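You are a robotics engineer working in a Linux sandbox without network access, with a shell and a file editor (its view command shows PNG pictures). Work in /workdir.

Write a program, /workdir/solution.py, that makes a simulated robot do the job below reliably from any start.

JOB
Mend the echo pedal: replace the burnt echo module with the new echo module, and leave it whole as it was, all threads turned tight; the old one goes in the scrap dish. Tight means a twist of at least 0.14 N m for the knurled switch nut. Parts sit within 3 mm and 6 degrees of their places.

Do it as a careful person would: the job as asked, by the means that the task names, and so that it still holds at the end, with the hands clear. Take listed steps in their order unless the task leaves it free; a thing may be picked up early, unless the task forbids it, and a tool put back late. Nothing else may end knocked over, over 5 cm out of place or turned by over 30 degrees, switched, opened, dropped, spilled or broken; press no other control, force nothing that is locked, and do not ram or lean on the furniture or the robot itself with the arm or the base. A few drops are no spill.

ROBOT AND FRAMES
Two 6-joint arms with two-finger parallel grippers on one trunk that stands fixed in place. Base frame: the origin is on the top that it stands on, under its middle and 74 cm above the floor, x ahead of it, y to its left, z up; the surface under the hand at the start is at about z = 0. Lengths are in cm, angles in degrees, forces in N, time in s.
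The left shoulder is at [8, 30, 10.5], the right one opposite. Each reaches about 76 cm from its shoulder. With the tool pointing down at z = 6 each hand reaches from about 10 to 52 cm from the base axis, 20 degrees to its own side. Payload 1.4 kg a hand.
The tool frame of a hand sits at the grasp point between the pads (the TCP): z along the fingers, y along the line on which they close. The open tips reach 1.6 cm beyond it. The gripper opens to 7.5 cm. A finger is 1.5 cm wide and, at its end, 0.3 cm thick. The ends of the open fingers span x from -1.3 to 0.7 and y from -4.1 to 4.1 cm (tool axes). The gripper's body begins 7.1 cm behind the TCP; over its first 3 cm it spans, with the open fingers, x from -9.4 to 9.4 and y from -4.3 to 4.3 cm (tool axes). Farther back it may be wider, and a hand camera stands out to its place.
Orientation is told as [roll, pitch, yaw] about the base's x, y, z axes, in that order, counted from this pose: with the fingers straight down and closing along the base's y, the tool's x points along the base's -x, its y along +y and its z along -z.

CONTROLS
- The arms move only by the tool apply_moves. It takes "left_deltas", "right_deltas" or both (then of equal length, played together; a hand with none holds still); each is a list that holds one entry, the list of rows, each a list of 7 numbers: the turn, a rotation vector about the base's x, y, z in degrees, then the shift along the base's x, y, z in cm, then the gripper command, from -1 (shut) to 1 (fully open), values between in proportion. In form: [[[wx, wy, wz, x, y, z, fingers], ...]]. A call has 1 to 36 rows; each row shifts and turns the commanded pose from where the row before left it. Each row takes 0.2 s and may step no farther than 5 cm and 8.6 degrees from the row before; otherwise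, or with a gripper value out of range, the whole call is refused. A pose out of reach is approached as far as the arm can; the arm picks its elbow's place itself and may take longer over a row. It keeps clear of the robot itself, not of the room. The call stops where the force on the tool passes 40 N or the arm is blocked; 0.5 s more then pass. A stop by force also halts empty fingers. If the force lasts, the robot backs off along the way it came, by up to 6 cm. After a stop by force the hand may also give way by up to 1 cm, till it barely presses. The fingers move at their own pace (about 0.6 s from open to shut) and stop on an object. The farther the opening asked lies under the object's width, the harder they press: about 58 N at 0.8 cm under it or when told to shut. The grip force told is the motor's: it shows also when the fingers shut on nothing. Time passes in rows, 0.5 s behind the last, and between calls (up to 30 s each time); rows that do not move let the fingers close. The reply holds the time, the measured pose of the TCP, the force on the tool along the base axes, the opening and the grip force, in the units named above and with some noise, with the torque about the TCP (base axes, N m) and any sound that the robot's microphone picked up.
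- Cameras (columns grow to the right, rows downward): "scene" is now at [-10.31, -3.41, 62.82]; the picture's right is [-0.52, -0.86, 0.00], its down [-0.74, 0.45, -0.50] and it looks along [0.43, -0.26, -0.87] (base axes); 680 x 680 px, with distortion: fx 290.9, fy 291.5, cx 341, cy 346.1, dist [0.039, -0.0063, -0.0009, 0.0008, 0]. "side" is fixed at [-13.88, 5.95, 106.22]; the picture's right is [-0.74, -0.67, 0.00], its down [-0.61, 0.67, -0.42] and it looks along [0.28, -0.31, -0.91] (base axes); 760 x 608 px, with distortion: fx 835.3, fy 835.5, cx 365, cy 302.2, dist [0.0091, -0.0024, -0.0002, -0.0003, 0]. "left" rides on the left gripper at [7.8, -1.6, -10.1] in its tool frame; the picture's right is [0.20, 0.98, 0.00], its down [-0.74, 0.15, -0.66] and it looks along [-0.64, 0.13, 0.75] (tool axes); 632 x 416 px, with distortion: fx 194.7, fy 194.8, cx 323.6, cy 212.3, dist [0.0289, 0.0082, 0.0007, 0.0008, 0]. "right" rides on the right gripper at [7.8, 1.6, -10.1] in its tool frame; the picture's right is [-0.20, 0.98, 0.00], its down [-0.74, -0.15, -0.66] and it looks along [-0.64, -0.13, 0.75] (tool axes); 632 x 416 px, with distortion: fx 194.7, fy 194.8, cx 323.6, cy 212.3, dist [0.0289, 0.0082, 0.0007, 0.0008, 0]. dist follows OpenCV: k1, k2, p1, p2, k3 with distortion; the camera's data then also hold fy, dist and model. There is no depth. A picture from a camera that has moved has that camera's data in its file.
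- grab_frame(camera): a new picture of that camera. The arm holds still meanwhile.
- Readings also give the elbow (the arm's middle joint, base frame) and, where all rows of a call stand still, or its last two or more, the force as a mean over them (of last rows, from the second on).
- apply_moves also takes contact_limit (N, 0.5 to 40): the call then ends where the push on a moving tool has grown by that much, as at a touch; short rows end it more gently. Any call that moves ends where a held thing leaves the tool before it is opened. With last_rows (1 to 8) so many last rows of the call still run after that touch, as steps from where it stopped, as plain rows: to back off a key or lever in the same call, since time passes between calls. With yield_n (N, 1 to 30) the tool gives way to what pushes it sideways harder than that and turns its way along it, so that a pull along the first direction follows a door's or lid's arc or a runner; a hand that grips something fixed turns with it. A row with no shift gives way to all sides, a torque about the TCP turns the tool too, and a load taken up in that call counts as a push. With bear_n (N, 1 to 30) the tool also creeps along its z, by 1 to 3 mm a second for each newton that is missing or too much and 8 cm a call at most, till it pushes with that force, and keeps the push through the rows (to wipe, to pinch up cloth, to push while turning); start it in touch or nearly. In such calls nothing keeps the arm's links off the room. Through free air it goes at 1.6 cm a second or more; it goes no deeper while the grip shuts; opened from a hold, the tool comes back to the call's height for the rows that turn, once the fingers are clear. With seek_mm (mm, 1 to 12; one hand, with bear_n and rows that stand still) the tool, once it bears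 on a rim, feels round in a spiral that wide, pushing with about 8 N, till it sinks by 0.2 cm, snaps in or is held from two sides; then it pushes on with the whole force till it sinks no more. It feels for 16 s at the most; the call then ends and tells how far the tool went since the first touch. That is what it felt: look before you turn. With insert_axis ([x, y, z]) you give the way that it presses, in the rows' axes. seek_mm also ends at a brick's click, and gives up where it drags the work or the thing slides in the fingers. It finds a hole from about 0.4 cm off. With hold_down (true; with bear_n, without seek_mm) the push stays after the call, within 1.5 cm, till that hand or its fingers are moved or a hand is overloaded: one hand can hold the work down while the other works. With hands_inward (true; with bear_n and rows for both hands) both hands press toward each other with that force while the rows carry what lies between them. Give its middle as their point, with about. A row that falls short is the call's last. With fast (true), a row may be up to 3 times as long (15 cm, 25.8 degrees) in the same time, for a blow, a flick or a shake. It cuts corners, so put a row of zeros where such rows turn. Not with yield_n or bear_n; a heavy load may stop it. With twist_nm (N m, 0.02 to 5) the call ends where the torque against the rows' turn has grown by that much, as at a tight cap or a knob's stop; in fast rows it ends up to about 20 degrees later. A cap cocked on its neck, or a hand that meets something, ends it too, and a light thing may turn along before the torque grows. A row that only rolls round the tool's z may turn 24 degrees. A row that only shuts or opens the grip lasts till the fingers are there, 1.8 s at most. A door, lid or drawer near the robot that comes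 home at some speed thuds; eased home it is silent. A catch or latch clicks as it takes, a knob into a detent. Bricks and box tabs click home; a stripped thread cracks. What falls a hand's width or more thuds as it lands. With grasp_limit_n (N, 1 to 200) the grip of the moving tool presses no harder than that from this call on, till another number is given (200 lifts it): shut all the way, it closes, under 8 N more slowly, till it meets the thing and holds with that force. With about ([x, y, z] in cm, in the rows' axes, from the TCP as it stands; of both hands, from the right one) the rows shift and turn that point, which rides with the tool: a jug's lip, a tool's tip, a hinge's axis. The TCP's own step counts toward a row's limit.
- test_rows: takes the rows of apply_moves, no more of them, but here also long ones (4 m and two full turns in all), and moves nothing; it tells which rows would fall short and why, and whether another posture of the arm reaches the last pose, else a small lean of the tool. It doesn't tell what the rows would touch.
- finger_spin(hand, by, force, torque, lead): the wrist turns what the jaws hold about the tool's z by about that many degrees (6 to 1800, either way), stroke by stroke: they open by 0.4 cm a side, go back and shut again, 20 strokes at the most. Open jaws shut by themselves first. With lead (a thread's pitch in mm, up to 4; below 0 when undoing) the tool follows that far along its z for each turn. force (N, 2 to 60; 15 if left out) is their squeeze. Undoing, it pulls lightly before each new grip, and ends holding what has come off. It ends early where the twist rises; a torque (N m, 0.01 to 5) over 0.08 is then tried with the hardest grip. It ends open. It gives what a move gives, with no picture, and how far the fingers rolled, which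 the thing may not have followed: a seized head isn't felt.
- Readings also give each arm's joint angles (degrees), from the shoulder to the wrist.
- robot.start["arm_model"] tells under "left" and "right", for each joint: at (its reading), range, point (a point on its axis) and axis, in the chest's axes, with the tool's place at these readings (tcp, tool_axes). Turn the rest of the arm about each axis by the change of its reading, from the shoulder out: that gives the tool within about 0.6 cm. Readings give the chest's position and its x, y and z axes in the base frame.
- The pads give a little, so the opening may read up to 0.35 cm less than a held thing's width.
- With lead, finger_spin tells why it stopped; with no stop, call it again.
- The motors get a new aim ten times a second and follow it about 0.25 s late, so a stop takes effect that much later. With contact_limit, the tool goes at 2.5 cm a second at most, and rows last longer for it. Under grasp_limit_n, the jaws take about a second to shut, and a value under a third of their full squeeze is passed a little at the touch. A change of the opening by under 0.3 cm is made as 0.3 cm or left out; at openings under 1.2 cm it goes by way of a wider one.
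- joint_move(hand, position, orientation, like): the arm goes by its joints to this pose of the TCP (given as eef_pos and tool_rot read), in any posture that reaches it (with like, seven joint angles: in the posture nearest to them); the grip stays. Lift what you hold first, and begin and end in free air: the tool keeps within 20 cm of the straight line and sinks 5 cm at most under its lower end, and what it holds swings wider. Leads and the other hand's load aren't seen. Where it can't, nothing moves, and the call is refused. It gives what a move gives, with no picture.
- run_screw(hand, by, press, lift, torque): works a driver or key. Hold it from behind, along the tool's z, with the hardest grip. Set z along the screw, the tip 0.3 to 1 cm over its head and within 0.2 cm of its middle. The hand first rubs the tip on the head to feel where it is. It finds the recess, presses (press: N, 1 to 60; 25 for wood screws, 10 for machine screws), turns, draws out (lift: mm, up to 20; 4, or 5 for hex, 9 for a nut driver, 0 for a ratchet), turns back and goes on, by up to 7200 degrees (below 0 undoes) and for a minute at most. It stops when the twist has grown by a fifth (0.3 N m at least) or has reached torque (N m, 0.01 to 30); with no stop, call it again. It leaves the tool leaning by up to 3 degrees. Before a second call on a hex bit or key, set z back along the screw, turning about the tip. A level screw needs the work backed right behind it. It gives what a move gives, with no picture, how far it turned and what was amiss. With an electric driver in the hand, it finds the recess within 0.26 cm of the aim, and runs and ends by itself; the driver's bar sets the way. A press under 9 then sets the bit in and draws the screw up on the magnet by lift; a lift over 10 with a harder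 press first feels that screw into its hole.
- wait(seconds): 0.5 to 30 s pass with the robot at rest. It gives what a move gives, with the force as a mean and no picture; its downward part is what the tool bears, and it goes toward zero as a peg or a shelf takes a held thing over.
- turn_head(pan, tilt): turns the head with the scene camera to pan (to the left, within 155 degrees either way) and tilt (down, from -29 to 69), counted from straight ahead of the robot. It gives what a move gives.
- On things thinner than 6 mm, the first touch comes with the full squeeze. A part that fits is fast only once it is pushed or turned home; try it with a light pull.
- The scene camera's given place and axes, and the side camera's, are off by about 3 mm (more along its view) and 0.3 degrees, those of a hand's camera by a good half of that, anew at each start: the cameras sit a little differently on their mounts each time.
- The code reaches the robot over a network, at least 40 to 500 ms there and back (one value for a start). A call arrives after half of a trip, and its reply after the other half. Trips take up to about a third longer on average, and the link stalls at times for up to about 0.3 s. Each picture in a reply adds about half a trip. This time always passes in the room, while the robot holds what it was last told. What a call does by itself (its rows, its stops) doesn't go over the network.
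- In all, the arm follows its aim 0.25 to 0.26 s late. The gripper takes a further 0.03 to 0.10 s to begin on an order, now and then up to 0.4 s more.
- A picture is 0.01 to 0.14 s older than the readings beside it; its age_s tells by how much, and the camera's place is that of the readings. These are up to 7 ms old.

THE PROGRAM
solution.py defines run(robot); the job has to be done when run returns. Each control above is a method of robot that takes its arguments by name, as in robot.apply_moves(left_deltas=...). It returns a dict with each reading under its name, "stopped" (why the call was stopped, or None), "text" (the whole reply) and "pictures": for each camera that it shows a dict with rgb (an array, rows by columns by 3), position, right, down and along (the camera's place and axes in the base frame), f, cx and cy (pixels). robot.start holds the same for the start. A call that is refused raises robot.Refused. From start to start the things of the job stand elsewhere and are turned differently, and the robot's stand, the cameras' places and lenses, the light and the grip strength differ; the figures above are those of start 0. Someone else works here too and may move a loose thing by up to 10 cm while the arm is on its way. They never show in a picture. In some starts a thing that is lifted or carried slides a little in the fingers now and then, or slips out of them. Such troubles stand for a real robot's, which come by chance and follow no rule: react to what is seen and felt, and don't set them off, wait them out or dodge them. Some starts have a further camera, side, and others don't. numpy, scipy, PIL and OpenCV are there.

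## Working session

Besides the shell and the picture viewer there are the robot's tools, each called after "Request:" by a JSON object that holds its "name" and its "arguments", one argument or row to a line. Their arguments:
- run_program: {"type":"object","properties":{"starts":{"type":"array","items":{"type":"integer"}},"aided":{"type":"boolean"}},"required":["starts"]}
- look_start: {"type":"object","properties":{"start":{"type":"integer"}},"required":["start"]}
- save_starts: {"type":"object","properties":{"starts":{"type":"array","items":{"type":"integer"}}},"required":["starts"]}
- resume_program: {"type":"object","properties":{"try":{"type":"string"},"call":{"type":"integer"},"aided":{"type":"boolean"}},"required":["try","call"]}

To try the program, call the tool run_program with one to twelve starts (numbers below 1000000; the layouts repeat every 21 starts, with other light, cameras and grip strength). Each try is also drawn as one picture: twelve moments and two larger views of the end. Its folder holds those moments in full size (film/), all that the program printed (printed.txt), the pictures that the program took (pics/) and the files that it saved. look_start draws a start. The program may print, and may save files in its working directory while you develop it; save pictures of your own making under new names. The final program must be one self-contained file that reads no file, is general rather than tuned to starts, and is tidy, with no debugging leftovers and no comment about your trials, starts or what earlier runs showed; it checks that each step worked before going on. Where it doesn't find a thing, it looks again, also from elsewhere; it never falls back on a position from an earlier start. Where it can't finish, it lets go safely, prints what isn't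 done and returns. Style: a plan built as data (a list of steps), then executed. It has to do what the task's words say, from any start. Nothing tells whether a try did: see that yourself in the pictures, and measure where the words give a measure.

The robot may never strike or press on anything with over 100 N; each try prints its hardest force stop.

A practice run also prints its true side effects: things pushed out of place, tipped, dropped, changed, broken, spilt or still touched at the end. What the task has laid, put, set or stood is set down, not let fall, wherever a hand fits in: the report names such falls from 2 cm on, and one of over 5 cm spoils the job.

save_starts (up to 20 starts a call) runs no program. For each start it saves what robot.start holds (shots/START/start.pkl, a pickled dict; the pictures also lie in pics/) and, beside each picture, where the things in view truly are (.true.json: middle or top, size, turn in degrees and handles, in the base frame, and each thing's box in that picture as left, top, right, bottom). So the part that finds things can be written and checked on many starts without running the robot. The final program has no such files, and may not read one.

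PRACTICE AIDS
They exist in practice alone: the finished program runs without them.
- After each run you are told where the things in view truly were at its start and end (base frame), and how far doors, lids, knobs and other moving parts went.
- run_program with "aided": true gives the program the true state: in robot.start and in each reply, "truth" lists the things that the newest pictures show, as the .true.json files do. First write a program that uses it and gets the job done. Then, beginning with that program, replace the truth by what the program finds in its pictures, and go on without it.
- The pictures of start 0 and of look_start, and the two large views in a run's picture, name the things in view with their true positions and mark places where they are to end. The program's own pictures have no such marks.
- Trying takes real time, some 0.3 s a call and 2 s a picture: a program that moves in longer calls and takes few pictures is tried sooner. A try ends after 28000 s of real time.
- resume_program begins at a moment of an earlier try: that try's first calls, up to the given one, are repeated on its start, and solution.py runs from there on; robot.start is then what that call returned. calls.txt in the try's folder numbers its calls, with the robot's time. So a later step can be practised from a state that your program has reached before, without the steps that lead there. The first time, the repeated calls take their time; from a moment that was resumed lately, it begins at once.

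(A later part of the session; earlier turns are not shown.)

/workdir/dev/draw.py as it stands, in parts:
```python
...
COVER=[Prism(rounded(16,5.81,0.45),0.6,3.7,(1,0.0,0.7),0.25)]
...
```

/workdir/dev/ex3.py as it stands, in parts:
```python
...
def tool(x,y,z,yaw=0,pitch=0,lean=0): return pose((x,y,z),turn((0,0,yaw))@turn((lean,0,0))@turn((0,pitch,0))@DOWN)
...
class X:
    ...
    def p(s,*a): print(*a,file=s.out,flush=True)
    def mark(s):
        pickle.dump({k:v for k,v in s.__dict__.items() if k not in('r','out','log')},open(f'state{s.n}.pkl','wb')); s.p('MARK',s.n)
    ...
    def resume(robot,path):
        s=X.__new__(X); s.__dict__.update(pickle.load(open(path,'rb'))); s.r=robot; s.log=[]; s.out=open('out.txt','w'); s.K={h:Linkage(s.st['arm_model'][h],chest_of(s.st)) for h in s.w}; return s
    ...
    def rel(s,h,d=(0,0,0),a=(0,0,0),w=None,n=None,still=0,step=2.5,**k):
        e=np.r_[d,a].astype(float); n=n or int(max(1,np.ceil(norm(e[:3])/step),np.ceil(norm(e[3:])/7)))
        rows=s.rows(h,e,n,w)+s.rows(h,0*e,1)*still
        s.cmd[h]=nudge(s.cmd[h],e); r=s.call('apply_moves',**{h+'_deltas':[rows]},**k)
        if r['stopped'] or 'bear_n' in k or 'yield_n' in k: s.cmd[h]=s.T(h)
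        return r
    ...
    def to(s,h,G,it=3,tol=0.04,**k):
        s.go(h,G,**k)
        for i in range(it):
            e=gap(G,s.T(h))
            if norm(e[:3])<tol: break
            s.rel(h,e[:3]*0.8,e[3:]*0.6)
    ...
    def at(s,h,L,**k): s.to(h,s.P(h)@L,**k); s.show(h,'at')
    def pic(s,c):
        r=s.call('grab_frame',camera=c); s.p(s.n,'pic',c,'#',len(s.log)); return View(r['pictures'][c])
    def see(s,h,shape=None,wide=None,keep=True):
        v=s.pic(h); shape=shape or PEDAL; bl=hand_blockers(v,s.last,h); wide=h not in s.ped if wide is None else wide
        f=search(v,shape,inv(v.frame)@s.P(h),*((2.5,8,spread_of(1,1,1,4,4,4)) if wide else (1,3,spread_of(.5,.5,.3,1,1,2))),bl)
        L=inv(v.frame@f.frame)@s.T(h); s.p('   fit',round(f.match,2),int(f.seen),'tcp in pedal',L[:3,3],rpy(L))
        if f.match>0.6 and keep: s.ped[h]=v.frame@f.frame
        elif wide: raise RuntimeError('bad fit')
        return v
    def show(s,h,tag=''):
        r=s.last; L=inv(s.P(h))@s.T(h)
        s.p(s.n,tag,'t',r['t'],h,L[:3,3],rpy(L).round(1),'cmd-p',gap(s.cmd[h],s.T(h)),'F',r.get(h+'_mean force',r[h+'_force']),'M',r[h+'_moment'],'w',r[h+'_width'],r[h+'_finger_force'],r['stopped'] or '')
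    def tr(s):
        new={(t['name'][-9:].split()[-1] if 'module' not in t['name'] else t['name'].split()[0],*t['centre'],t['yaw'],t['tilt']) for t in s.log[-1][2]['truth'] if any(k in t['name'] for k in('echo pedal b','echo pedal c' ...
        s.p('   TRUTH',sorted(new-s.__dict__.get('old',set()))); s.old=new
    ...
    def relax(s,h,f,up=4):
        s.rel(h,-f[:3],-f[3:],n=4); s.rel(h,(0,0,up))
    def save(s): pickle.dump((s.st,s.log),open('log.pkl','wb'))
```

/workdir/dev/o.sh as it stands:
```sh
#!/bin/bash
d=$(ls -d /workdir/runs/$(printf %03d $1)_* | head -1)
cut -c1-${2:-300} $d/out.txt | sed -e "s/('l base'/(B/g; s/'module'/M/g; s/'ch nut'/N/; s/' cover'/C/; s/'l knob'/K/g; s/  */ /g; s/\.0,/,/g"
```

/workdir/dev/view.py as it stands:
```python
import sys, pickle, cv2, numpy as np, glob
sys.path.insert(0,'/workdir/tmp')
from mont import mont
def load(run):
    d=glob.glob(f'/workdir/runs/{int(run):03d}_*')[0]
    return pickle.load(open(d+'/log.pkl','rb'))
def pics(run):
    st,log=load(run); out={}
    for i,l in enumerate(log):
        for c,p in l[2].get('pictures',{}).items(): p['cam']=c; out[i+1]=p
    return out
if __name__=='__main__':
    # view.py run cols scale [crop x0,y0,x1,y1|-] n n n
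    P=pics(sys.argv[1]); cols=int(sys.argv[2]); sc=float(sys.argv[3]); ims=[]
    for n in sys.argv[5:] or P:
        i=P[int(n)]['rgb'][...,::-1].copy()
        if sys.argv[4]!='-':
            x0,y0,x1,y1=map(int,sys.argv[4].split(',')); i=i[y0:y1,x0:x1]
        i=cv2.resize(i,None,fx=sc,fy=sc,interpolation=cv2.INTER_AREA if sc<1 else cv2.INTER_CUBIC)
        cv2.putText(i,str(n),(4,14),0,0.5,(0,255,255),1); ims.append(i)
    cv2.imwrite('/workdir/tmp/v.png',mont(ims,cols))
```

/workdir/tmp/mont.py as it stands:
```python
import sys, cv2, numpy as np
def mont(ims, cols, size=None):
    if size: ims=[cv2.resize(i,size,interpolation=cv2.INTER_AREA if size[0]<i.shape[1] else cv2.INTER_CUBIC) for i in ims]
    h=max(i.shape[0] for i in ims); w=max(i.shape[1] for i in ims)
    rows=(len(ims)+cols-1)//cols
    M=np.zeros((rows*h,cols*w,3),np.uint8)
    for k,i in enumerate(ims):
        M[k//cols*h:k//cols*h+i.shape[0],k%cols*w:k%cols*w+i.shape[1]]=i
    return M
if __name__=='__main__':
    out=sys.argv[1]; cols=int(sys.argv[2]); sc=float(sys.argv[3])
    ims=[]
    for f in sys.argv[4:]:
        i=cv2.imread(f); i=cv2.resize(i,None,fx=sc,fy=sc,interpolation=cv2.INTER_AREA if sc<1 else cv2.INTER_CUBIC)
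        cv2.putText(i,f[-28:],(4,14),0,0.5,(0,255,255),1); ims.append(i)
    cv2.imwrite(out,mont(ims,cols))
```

Request:
{"name": "resume_program", "arguments": {
  "try": "013_start8",
  "call": 308,
  "aided": true
}}

```text
start 8: the program ran to its end; ended at 475 s after 16 calls; force stops 0; side effects: ep cover is still touched; ep nut is still touched; picture: runs/014_start8/film.png
truly, at the start (base frame, cm): echo pedal base middle [24.3, -7.7, 2.7], turned -77.0 degrees; echo pedal cover middle [24.3, -7.6, 2.2], turned -77.0 degrees; new echo module middle [14.2, 10.8, 1.3], turned -95.0 degrees; knurled switch nut middle [25.8, -13.8, 4.1], turned -77.0 degrees; pedal knob middle [22.9, -1.6, 4.6], turned -77.0 degrees; pedal knob middle [23.6, -4.7, 4.6], turned -77.0 degrees; pedal knob middle [24.4, -7.8, 4.6], turned -77.0 degrees; scrap dish top [22.5, -40.2, 0.4], turned -106.0 degrees; patch lead middle [34.7, 33.7, 0.7]; power plug middle [46.7, 31.6, 0.9], turned -90.0 degrees; power plug middle [46.7, 35.6, 0.9], turned -90.0 degrees; power plug middle [46.7, 38.8, 0.9], turned -90.0 degrees; patch lead middle [34.7, 40.9, 0.7]; patch plug middle [24.8, 31.6, 1.1], turned -90.0 degrees; patch lead tray middle [31.2, 40.8, 0.5], turned -90.0 degrees; power plug middle [46.7, 42.8, 0.9], turned -90.0 degrees
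truly, at the end (base frame, cm): echo pedal base middle [24.6, -7.9, 2.7], turned -77.0 degrees; echo pedal cover middle [24.7, -8.0, 2.2], turned -77.0 degrees; new echo module middle [14.2, 10.8, 1.3], turned -95.0 degrees; knurled switch nut middle [26.1, -13.8, 8.1], turned -51.0 degrees; pedal knob middle [15.2, -0.8, 0.8], turned -76.0 degrees; pedal knob middle [16.4, -4.4, 0.8], turned -77.0 degrees; pedal knob middle [16.6, -7.5, 0.8], turned -79.0 degrees; scrap dish top [22.5, -40.2, 0.4], turned -106.0 degrees; spares dish middle [14.6, 10.7, 0.7], turned -95.0 degrees; echo pedal leaflet middle [43.1, -11.3, 13.3], turned -87.0 degrees; scrap dish middle [22.5, -40.2, 0.7], turned -106.0 degrees; patch plug middle [24.8, 31.6, 1.1], turned -90.0 degrees; patch lead middle [34.7, 33.7, 0.7]; patch plug middle [24.8, 35.6, 1.1], turned -90.0 degrees; patch plug middle [24.8, 38.8, 1.1], turned -90.0 degrees; power plug middle [46.7, 31.6, 0.9], turned -90.0 degrees
```

```bash
cd /workdir; bash dev/o.sh 14 220; python dev/view.py 14 2 1 -
```

```text
311 at t 453.1 right [6.35 0. 6. ] [-0.1 0.2 10.1] cmd-p [-0.26 0.2 -0.33 0.57 -0.87 -0.43] F [2.1, 2, 0.8] M [-0.05, -0.01, 0.0] w 3.15 0.2 
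312 grip t 454.4 right [6.3 0.01 5.99] [-0. -0. 10.3] cmd-p [-0.25 0.15 -0.32 0.71 -0.69 -0.62] F [1.56, 0.04, 0.41] M [0.03, 0.09, 0.02] w 2.09 54.2 
313 turned t 458.6 right [ 7.53 -0.09 6.17] [ -2.4 0.3 149.6] cmd-p [-0.24 0.49 -0.5 0.46 0.41 0.08] F [1.1, -1, 0.4] M [0.06, 0.2, -0.16] w 2.09 53.9 
 TRUTH [('base', 24.6, -7.9, 2.7, -77, 0), ('nut', 26, -14.1, 4.7, 166, 0)]
314 test t 459.6 right [ 7.57 -0.13 6.2 ] [ -2.3 0.4 149.8] cmd-p [-0.21 0.54 0.17 0.53 0.28 -0.12] F [0.4, -1.3, -3.5] M [-0.03, 0.13, -0.05] w 2.09 54.2 
318 grip t 467.3 right [ 6.33 -0.06 5.91] [ 0.1 -0.2 10.3] cmd-p [-0.19 0.19 -0.32 0.86 -0.52 -0.62] F [1.11, 0.62, 0.58] M [-0.02, -0.01, 0.04] w 2.05 53.8 
319 turned t 471.5 right [ 7.53 -0.06 6.1 ] [ -2.7 0.2 150. ] cmd-p [-0.27 0.49 -0.51 0.45 0.73 -0.33] F [3.9, 4.4, 1.0] M [-0.09, 0.01, -0.08] w 2.05 53.8 
 TRUTH [('nut', 26, -14, 4.8, -52, 1)]
320 test t 472.5 right [ 7.53 -0.05 6.52] [ -2.8 0.2 150. ] cmd-p [-0.29 0.48 -0.23 0.48 0.82 -0.33] F [-0.5, -0.8, -1.4] M [-0.03, -0.07, -0.02] w 2.05 53.7 
320 lift t 472.5 right [ 7.53 -0.05 6.52] [ -2.8 0.2 150. ] cmd-p [-0.29 0.48 -0.23 0.48 0.82 -0.33] F [-0.5, -0.8, -1.4] M [-0.03, -0.07, -0.02] w 2.05 53.7 
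321 pic right # 13
 TRUTH [('nut', 26.1, -13.8, 8.1, -51, 2)]
323 pic right # 15
324 pic scene # 16
MARK 324
```

View /workdir/tmp/v.png

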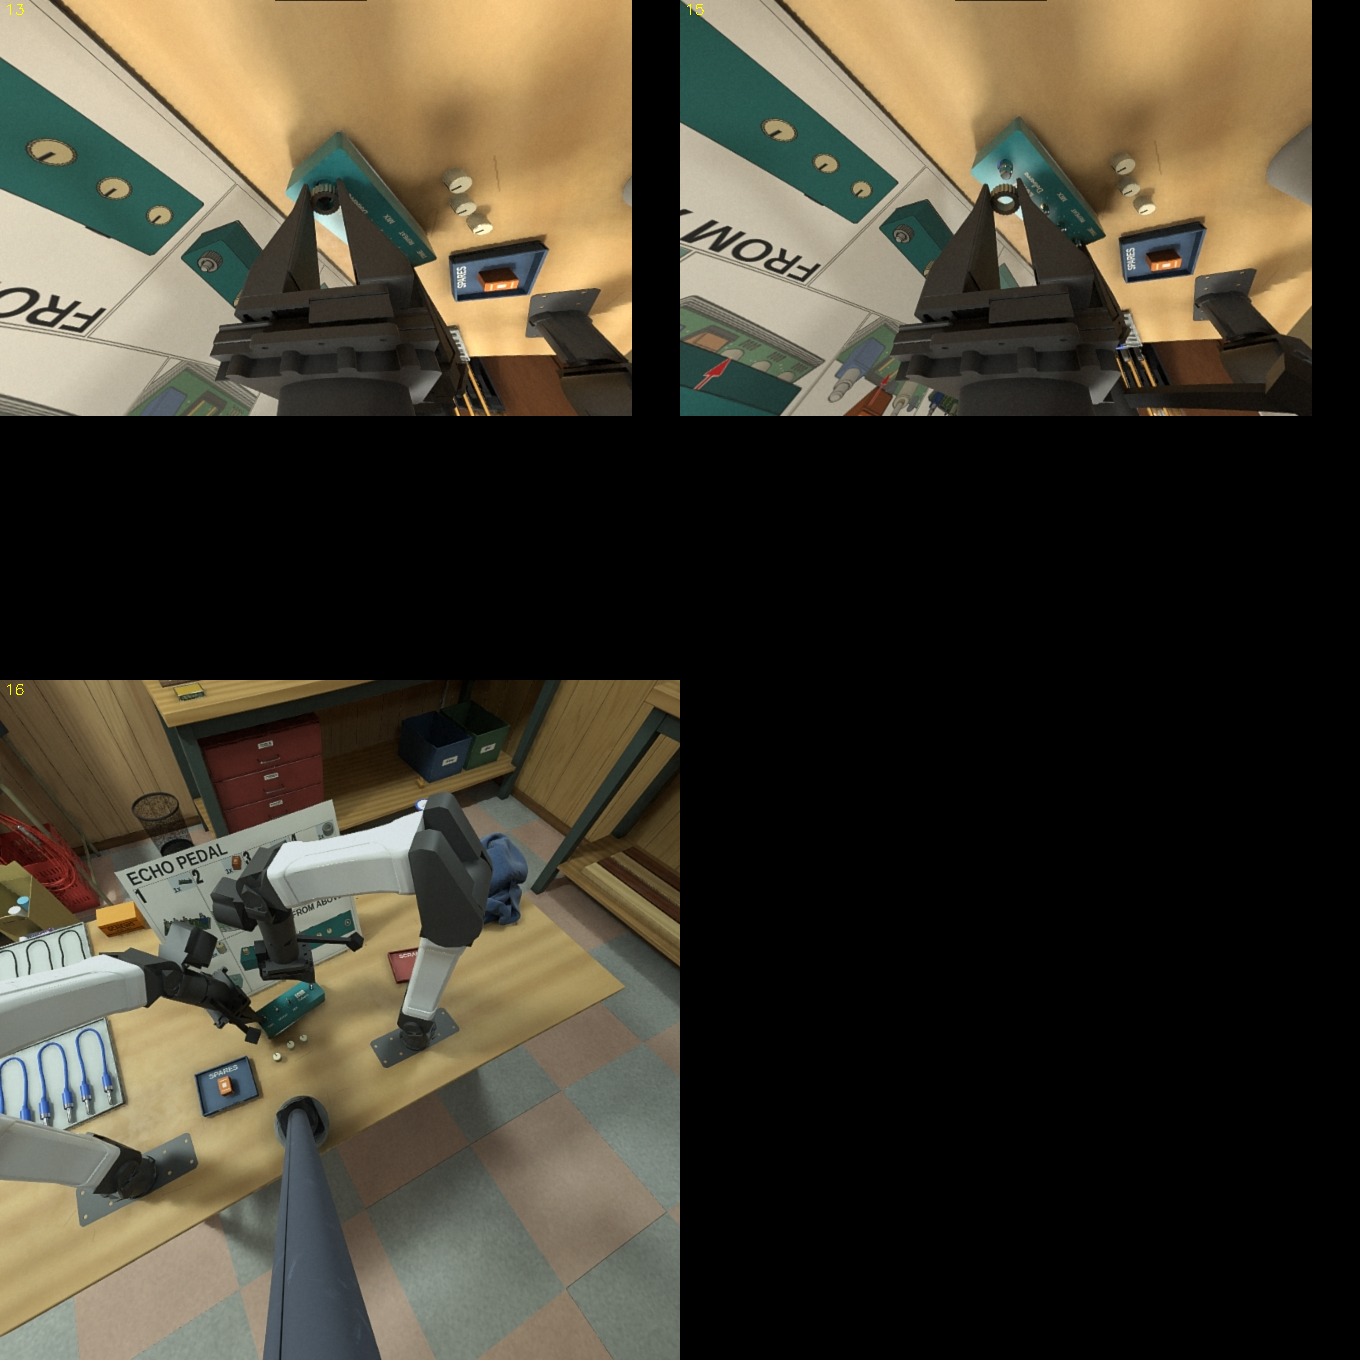

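```bash
cd /workdir; cat > solution.py <<'EOF'
import sys; sys.path.insert(0,'/workdir/dev')
from ex3 import *
def run(robot):
    e=X.resume(robot,'/workdir/runs/014_start8/state324.pkl'); h='right'; w='left'
    try:
        e.relax(w,e.fw); e.to(w,tool(20,22,14,0),it=0,w=3)
        e.at(h,tool(7,-8,9,90),it=0); e.at(h,tool(7,-8,2.4,90),it=1); e.rel(h,(0,0,-0.9),n=4); e.show(h); e.tr(); e.pic(h); e.rel(h,w=3.4); e.rel(h,(0,0,7)); e.tr(); e.pic(h)
        e.at(h,tool(0.5,0,10,170),it=0,w=7.5); e.see(h,COVER,wide=True); e.mark()
        e.at(h,tool(0,0,7,180),it=1); e.see(h,COVER); e.at(h,tool(0,0,3.6,180),it=2); e.see(h,COVER); e.rel(h,w=0); e.show(h); e.see(h,COVER,keep=False); e.mark()
        for k in range(5): e.rel(h,(0,0,0.7)); e.show(h); e.tr()
        e.rel(h,(0,0,4),n=4); e.show(h); e.tr(); e.pic(h); e.pic(w); e.pic('scene'); e.mark()
    finally: e.save()
EOF
```

```text
(no output)
```

Request:
{"name": "resume_program", "arguments": {
  "try": "014_start8",
  "call": 324,
  "aided": true
}}

```text
start 8: the program ran to its end; ended at 512 s after 31 calls; force stops 0; side effects: ep cover is still touched; picture: runs/015_start8/film.png
truly, at the start (base frame, cm): echo pedal base middle [24.3, -7.7, 2.7], turned -77.0 degrees; echo pedal cover middle [24.3, -7.6, 2.2], turned -77.0 degrees; new echo module middle [14.2, 10.8, 1.3], turned -95.0 degrees; knurled switch nut middle [25.8, -13.8, 4.1], turned -77.0 degrees; pedal knob middle [22.9, -1.6, 4.6], turned -77.0 degrees; pedal knob middle [23.6, -4.7, 4.6], turned -77.0 degrees; pedal knob middle [24.4, -7.8, 4.6], turned -77.0 degrees; scrap dish top [22.5, -40.2, 0.4], turned -106.0 degrees; patch lead middle [34.7, 33.7, 0.7]; power plug middle [46.7, 31.6, 0.9], turned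 -90.0 degrees; power plug middle [46.7, 35.6, 0.9], turned -90.0 degrees; power plug middle [46.7, 38.8, 0.9], turned -90.0 degrees; patch lead middle [34.7, 40.9, 0.7]; patch plug middle [24.8, 31.6, 1.1], turned -90.0 degrees; patch lead tray middle [31.2, 40.8, 0.5], turned -90.0 degrees; power plug middle [46.7, 42.8, 0.9], turned -90.0 degrees
truly, at the end (base frame, cm): echo pedal base middle [24.6, -7.9, 2.7], turned -77.0 degrees; echo pedal cover middle [24.5, -8.0, 9.1], turned -77.0 degrees; new echo module middle [14.2, 10.8, 1.3], turned -95.0 degrees; knurled switch nut middle [18.7, -15.8, 0.5], turned -111.0 degrees; pedal knob middle [15.2, -0.8, 0.8], turned -76.0 degrees; pedal knob middle [16.4, -4.4, 0.8], turned -77.0 degrees; pedal knob middle [16.6, -7.5, 0.8], turned -79.0 degrees; burnt echo module middle [25.3, -11.0, 2.1], turned -77.0 degrees; scrap dish top [22.5, -40.2, 0.4], turned -106.0 degrees; patch plug middle [24.8, 31.6, 1.1], turned -90.0 degrees; echo pedal leaflet middle [43.1, -11.3, 13.3], turned -87.0 degrees; spares dish middle [14.6, 10.7, 0.7], turned -95.0 degrees; patch plug middle [24.8, 35.6, 1.1], turned -90.0 degrees; patch plug middle [24.8, 38.8, 1.1], turned -90.0 degrees; patch lead middle [34.7, 33.7, 0.7]; patch plug middle [24.8, 42.8, 1.1], turned -90.0 degrees
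```

```bash
cd /workdir; bash dev/o.sh 15 220; python dev/view.py 15 3 0.8 -
```

```text
328 at t 483.7 right [ 7.08 -7.68 9.4 ] [-0.9 -0.5 90.9] cmd-p [-0.34 0. -0.39 0.7 0.68 -0.9 ] F [1.5, -0.7, -2.5] M [0.11, -0.05, 0.07] w 2.05 54.0 
330 at t 486.1 right [ 7.08 -7.94 2.41] [-0.5 -0.4 90.3] cmd-p [-0.3 0.13 -0.36 0.63 0.93 -0.64] F [-1.6, 0.1, 1.3] M [-0.05, 0.01, 0.04] w 2.05 53.4 
331 t 487.8 right [ 7.09 -7.86 1.77] [-0.5 -0.4 90.2] cmd-p [-0.36 0.12 -0.62 0.63 0.92 -0.54] F [0, -0.9, 3.1] M [0.04, -0.04, 0.0] w 2.05 53.5 
 TRUTH [('nut', 18.7, -15.9, 0.6, -111, 1)]
332 pic right # 8
 TRUTH [('nut', 18.7, -15.8, 0.5, -111, 0)]
335 pic right # 11
336 at t 494.6 right [ 0.74 0.1 10.45] [ -0.7 -0.6 170. ] cmd-p [-0.16 0.21 -0.45 -0.66 0.64 0.03] F [-2, -3.2, -2.1] M [0.06, -0.06, -0.05] w 7.43 0.1 
337 pic right # 13
 fit 0.98 188 tcp in pedal [-0.29 -0.24 10.14] [ 1.09 -1.27 169.71]
MARK 337
339 at t 497.5 right [0.07 0. 7.19] [ -0.2 -0.2 -179.8] cmd-p [-0.23 0.24 -0.53 -0.66 0.31 -0.23] F [-0.6, -1.8, -0.7] M [0.02, 0.03, 0.02] w 7.43 0.1 
340 pic right # 16
 fit 1.0 172 tcp in pedal [ 0.12 -0.09 7.25] [ -0.56 0.16 -179.94]
343 at t 501.3 right [ 0.16 -0.06 3.52] [ 0.1 -0. -179.8] cmd-p [-0.23 0.27 -0.57 -0.67 0.56 -0.53] F [-1.1, -2.5, -0.6] M [0.01, -0.02, 0.03] w 7.43 0.0 
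344 pic right # 20
 fit 0.99 160 tcp in pedal [ 0.26 -0.16 3.58] [ 0.14 -0.05 -179.73]
345 t 503.6 right [ 0.2 -0.17 3.55] [ -0.1 0. -179.6] cmd-p [-0.2 0.21 -0.54 -0.63 0.78 -0.63] F [0.22, -0.28, 0.78] M [0.02, 0.06, -0.01] w 5.75 53.4 
346 pic right # 22
 fit 0.98 129 tcp in pedal [ 0.23 -0.06 3.54] [ -0.06 0.02 -179.78]
MARK 346
347 t 505.2 right [ 0.16 -0.24 3.89] [ 0.3 0.2 -179.6] cmd-p [-0.13 0.19 -0.18 -0.33 0.44 -0.63] F [-3.6, -6.2, -2.1] M [0.03, -0.07, 0.04] w 5.75 54.3 
 TRUTH [('cover', 24.6, -7.9, 2.5, -77, 0)]
348 t 506.2 right [ 0.24 -0.26 4.4 ] [ 0.6 0.5 -179.6] cmd-p [-0.13 0.27 0.01 0.03 0.23 -0.63] F [-0.2, -1.1, -3.5] M [0.02, -0.03, 0.02] w 5.75 54.3 
 TRUTH [('cover', 24.6, -8, 3, -77, 1)]
349 t 507.2 right [ 0.28 -0.24 5.12] [ 0.5 0.5 -179.6] cmd-p [-0.16 0.29 -0.01 0.01 0.32 -0.63] F [2.7, 5.2, -2.7] M [0.07, -0.08, -0.01] w 5.75 54.0 
 TRUTH [('cover', 24.6, -8, 3.7, -77, 1)]
350 t 508.2 right [ 0.32 -0.28 5.79] [ 0.5 0.5 -179.6] cmd-p [-0.13 0.33 0.02 0.01 0.32 -0.63] F [0.5, -0.5, -1.6] M [0.03, -0.02, -0.02] w 5.75 54.0 
 TRUTH [('cover', 24.5, -8, 4.3, -77, 1)]
351 t 509.3 right [ 0.31 -0.27 6.5 ] [ 0.5 0.5 -179.6] cmd-p [-0.14 0.31 0.01 0.01 0.32 -0.63] F [-0.2, -1.6, -3.1] M [0.03, -0.07, -0.01] w 5.75 53.8 
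 TRUTH [('cover', 24.5, -8, 5, -77, 1)]
352 t 510.9 right [ 0.36 -0.36 10.55] [ 0.5 0.5 -179.5] cmd-p [-0.07 0.34 -0.04 0.01 0.32 -0.73] F [-0.1, -0.6, -3.0] M [-0.01, -0.07, 0.01] w 5.75 53.8 
 TRUTH [('cover', 24.5, -8, 9.1, -77, 1)]
353 pic right # 29
354 pic left # 30
355 pic scene # 31
MARK 355
```

View /workdir/tmp/v.png

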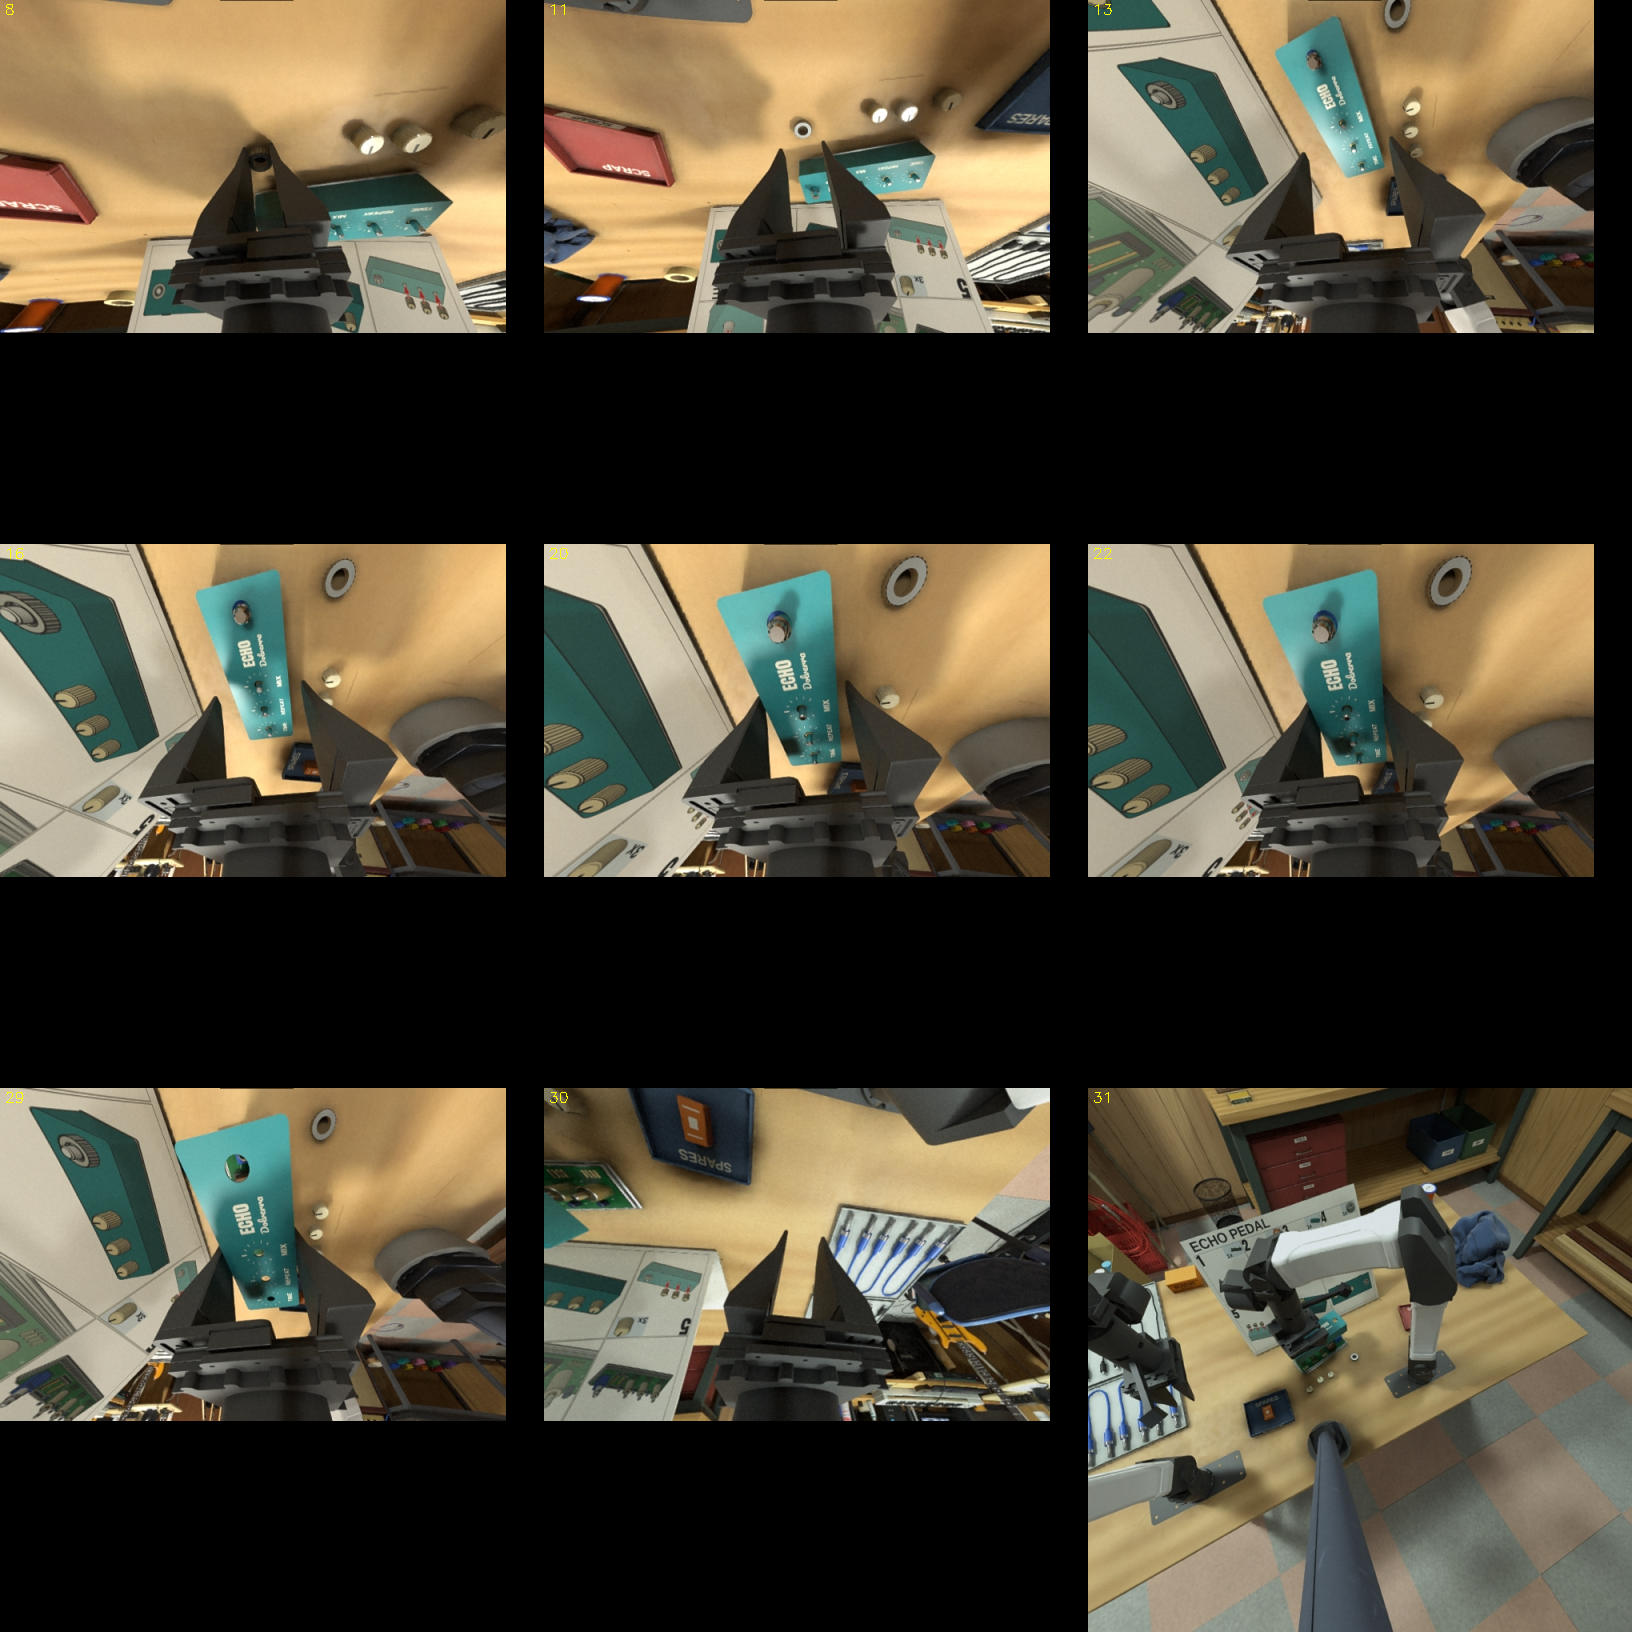

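```bash
cd /workdir; cat > solution.py <<'EOF'
import sys; sys.path.insert(0,'/workdir/dev')
from ex3 import *
def run(robot):
    e=X.resume(robot,'/workdir/runs/015_start8/state355.pkl'); h='right'; w='left'
    try:
        e.to(h,tool(22,-24,10.5,60),it=0); e.to(h,tool(21,-26,9,0),it=0); e.to(h,tool(21,-26,3.6,0),it=1); e.tr(); e.rel(h,(0,0,-1.0),n=4); e.tr(); e.pic(h); e.rel(h,w=7.5); e.rel(h,(0,0,7)); e.pic(h); e.tr()
        e.at(h,tool(3,0,10,90),it=0,w=3.6); e.pic(h); e.at(h,tool(3.2,0,6.5,90),it=1); e.pic(h); e.mark()
        e.at(h,tool(3.2,3,7,90),it=0); e.pic(h)
        e.at(h,tool(-3.2,3,7,90),it=0); e.pic(h)
        e.at(h,tool(0,0,7.5,180),it=0); e.pic(h)
        e.at(h,tool(-4,0,7.5,180),it=0); e.pic(h)
        e.at(h,tool(3,0,7.5,135),it=0); e.pic(h)
        e.at(h,tool(3,0,7.5,45),it=0); e.pic(h)
        e.at(h,tool(6,0,7.5,0),it=0); e.pic(h)
        e.at(h,tool(3.2,0,7.5,90),it=0); e.mark(); e.p(e.tru['burnt echo module'])
    finally: e.save()
EOF
```

```text
(no output)
```

Request:
{"name": "resume_program", "arguments": {
  "try": "015_start8",
  "call": 355,
  "aided": true
}}

```text
start 8: the program ran to its end; ended at 553 s after 29 calls; force stops 0; side effects: none; picture: runs/016_start8/film.png
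truly, at the start (base frame, cm): echo pedal base middle [24.3, -7.7, 2.7], turned -77.0 degrees; echo pedal cover middle [24.3, -7.6, 2.2], turned -77.0 degrees; new echo module middle [14.2, 10.8, 1.3], turned -95.0 degrees; knurled switch nut middle [25.8, -13.8, 4.1], turned -77.0 degrees; pedal knob middle [22.9, -1.6, 4.6], turned -77.0 degrees; pedal knob middle [23.6, -4.7, 4.6], turned -77.0 degrees; pedal knob middle [24.4, -7.8, 4.6], turned -77.0 degrees; scrap dish top [22.5, -40.2, 0.4], turned -106.0 degrees; patch lead middle [34.7, 33.7, 0.7]; power plug middle [46.7, 31.6, 0.9], turned -90.0 degrees; power plug middle [46.7, 35.6, 0.9], turned -90.0 degrees; power plug middle [46.7, 38.8, 0.9], turned -90.0 degrees; patch lead middle [34.7, 40.9, 0.7]; patch plug middle [24.8, 31.6, 1.1], turned -90.0 degrees; patch lead tray middle [31.2, 40.8, 0.5], turned -90.0 degrees; power plug middle [46.7, 42.8, 0.9], turned -90.0 degrees
truly, at the end (base frame, cm): echo pedal base middle [24.6, -7.9, 2.7], turned -77.0 degrees; echo pedal cover middle [21.5, -26.0, 1.6], turned 179.0 degrees; new echo module middle [14.2, 10.8, 1.3], turned -95.0 degrees; knurled switch nut middle [18.7, -15.8, 0.5], turned -111.0 degrees; pedal knob middle [15.2, -0.8, 0.8], turned -76.0 degrees; pedal knob middle [16.4, -4.4, 0.8], turned -77.0 degrees; pedal knob middle [16.6, -7.5, 0.8], turned -79.0 degrees; burnt echo module middle [25.3, -11.0, 2.1], turned -77.0 degrees; echo pedal leaflet middle [43.1, -11.3, 13.3], turned -87.0 degrees; patch plug middle [24.8, 31.6, 1.1], turned -90.0 degrees; spares dish middle [14.6, 10.7, 0.7], turned -95.0 degrees; patch plug middle [24.8, 35.6, 1.1], turned -90.0 degrees; patch plug middle [24.8, 38.8, 1.1], turned -90.0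 degrees; patch lead middle [34.7, 33.7, 0.7]; patch plug middle [24.8, 42.8, 1.1], turned -90.0 degrees; patch lead tray middle [31.2, 40.8, 0.5], turned -90.0 degrees
```

```bash
cd /workdir; bash dev/o.sh 16 220; python dev/view.py 16 3 1 60,0,580,330
```

```text
 TRUTH [('burnt', 25.3, -11, 2.1, -77, 0), ('cover', 21.5, -26, 2.4, 179, 2)]
 TRUTH [('cover', 21.5, -26, 1.9, 178, 2)]
361 pic right # 6
364 pic right # 9
 TRUTH [('cover', 21.5, -26, 1.6, 179, 0)]
365 at t 527.7 right [ 3.2 0.06 10.3 ] [-0.4 -0.4 90.5] cmd-p [-0.11 0.18 -0.31 0.34 0.46 -0.47] F [-1.7, -4.3, -1.8] M [0.02, 0.02, 0.03] w 3.56 0.1 
366 pic right # 11
368 at t 530.4 right [3.21 0.02 6.64] [-0.4 -0.5 90.5] cmd-p [-0.13 0.07 -0.56 0.45 0.87 -0.63] F [4.9, 3.7, 1.3] M [0, 0.02, 0.05] w 3.56 0.1 
369 pic right # 14
MARK 369
370 at t 532.1 right [3.28 3.02 7.4 ] [-0.3 -0.6 90.4] cmd-p [-0.04 0.07 -0.4 0.2 0.63 -0.37] F [-3.4, -2, -1.1] M [0.03, -0.04, -0.06] w 3.56 0.0 
371 pic right # 16
372 at t 534.0 right [-3.03 2.91 7.41] [-0.3 -0.5 90.6] cmd-p [ 0.04 0.18 -0.41 0.22 0.53 -0.57] F [-4.8, -5.8, -2.7] M [0.08, -0.01, 0.05] w 3.56 0.1 
373 pic right # 18
374 at t 537.9 right [0.09 0.28 7.76] [ -0.6 -0.1 180. ] cmd-p [-0.29 0.01 -0.25 -0.19 0.53 0.03] F [3.6, 3.8, 0.3] M [-0.05, -0.04, -0.09] w 3.56 0.1 
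375 pic right # 20
376 at t 539.6 right [-3.66 0.27 7.91] [ -0.9 -0.3 -179.7] cmd-p [-0.34 0.26 -0.41 -0.46 0.77 -0.27] F [-2.9, -4.3, -4.4] M [0.08, -0.07, -0.03] w 3.56 0.0 
377 pic right # 22
378 at t 542.4 right [3.09 0.24 7.82] [ -0.6 -0.2 135.9] cmd-p [-0.26 0.02 -0.32 0.15 0.6 -0.87] F [-3.1, -2.4, -1.6] M [0.04, -0.04, 0.08] w 3.56 0.0 
379 pic right # 24
380 at t 546.3 right [3.02 0.35 7.82] [-0.9 -0.3 45.8] cmd-p [-0.35 -0.07 -0.32 0.94 -0.22 -0.76] F [0.7, 1.7, 0.0] M [-0.05, -0.01, 0.08] w 3.56 0.1 
381 pic right # 26
382 at t 549.0 right [6.23 0.15 7.78] [-0.4 -0.4 0.8] cmd-p [-0.2 0.18 -0.28 0.54 -0.32 -0.76] F [2.2, 1.5, 0.6] M [-0.04, 0.01, 0.05] w 3.56 0.0 
383 pic right # 28
384 at t 552.9 right [3.37 0.14 7.86] [-0.4 -0.4 89.9] cmd-p [-0.18 0.13 -0.36 0.34 0.46 0.13] F [2.5, 1.3, 0.1] M [-0.02, 0, -0.08] w 3.56 0.1 
MARK 384
[{'name': 'burnt echo module', 'centre': [25.3, -11, 2.1], 'size': [2.2, 3.4, 1.8], 'yaw': -77, 'tilt': 0, 'foot_top_z': [1.2, 3.0]}]
```

View /workdir/tmp/v.png

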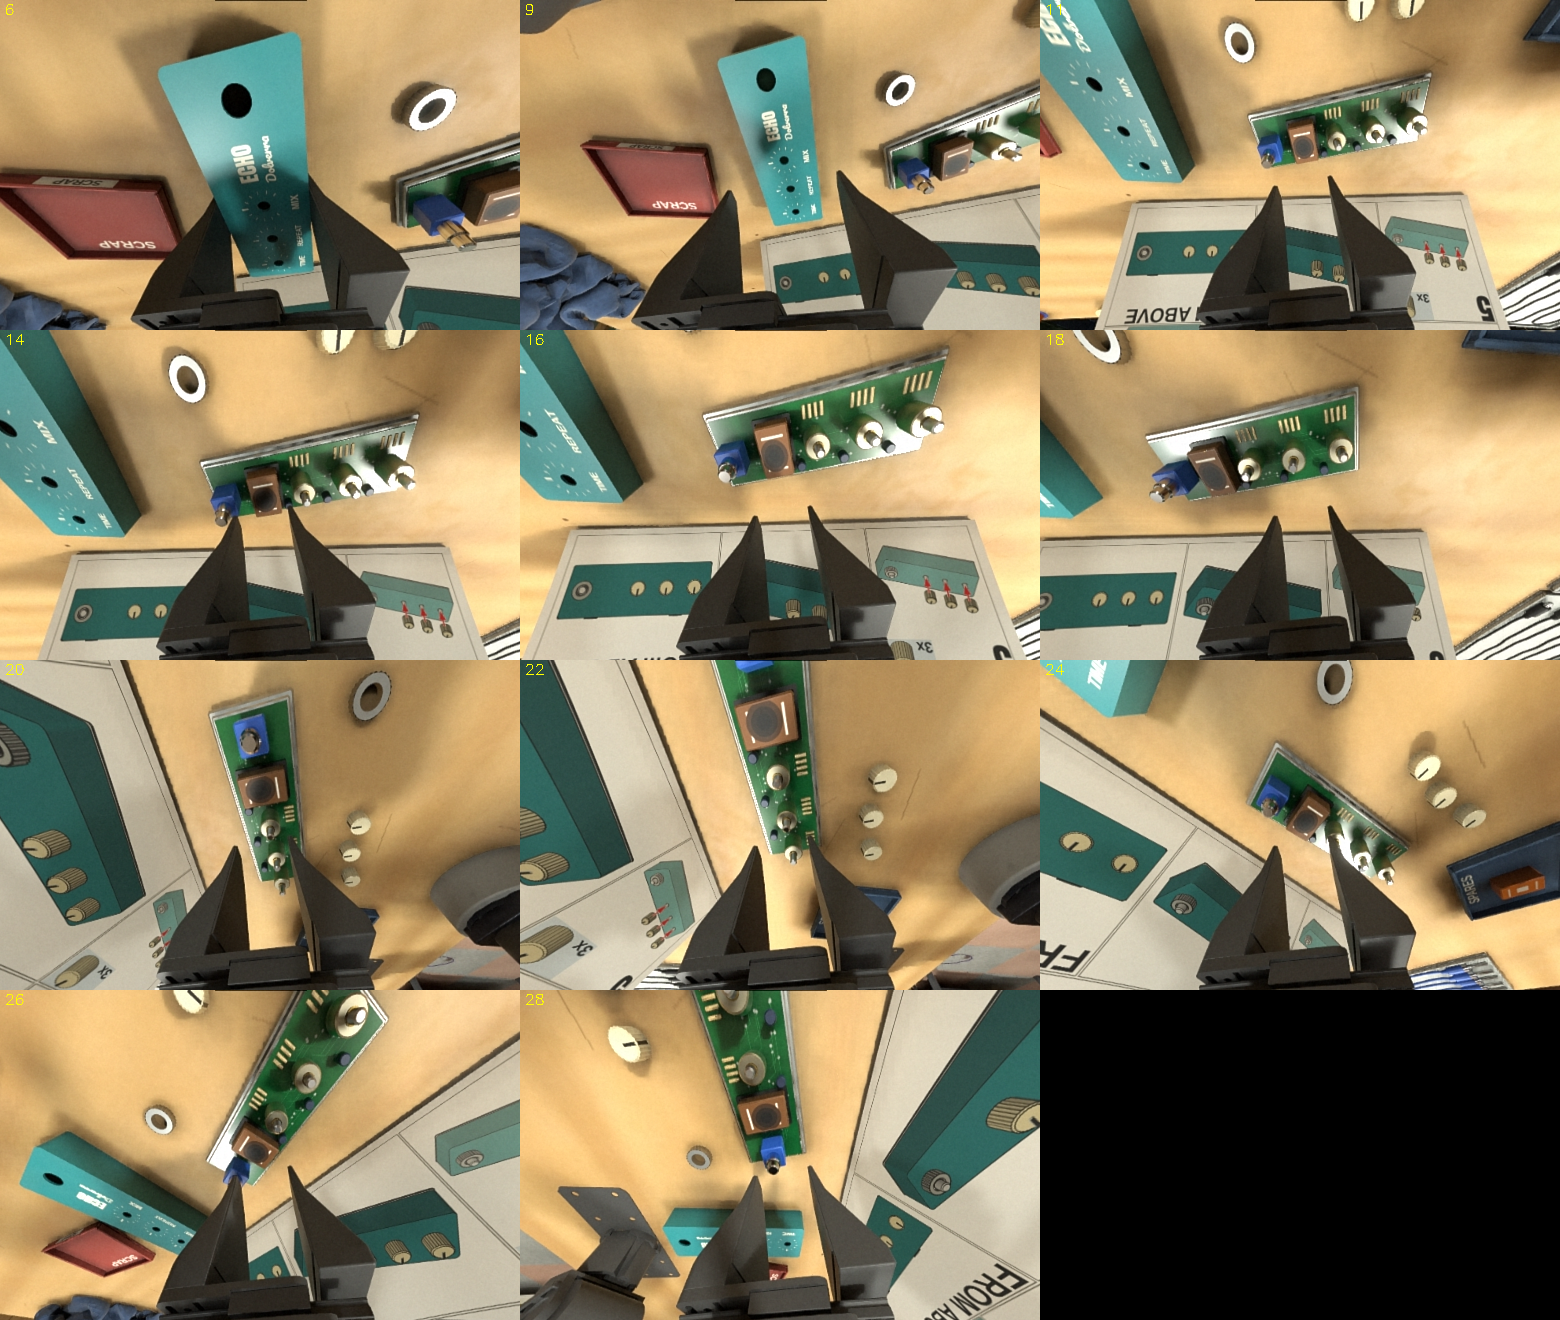

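```bash
cd /workdir; cat > tmp/z.py <<'EOF'
import sys; sys.path.insert(0,'/workdir/dev')
from draw import *
P=pics(16)
def cr(n,b,s): 
    x0,y0,x1,y1=b; return cv2.resize(P[n]['rgb'][y0:y1,x0:x1,::-1],None,fx=s,fy=s,interpolation=cv2.INTER_CUBIC)
a=cr(16,(230,10,500,165),5.5); b=cr(22,(235,0,385,170),5); c=cr(6,(440,140,632,270),4); 
im=np.zeros((860+850,1520,3),np.uint8); im[:a.shape[0],:a.shape[1]]=a; im[860:860+b.shape[0],:b.shape[1]]=b; im[860:860+c.shape[0],752:752+c.shape[1]]=c
cv2.imwrite('tmp/v.png',im)
EOF
python tmp/z.py
```

```text
(no output)
```

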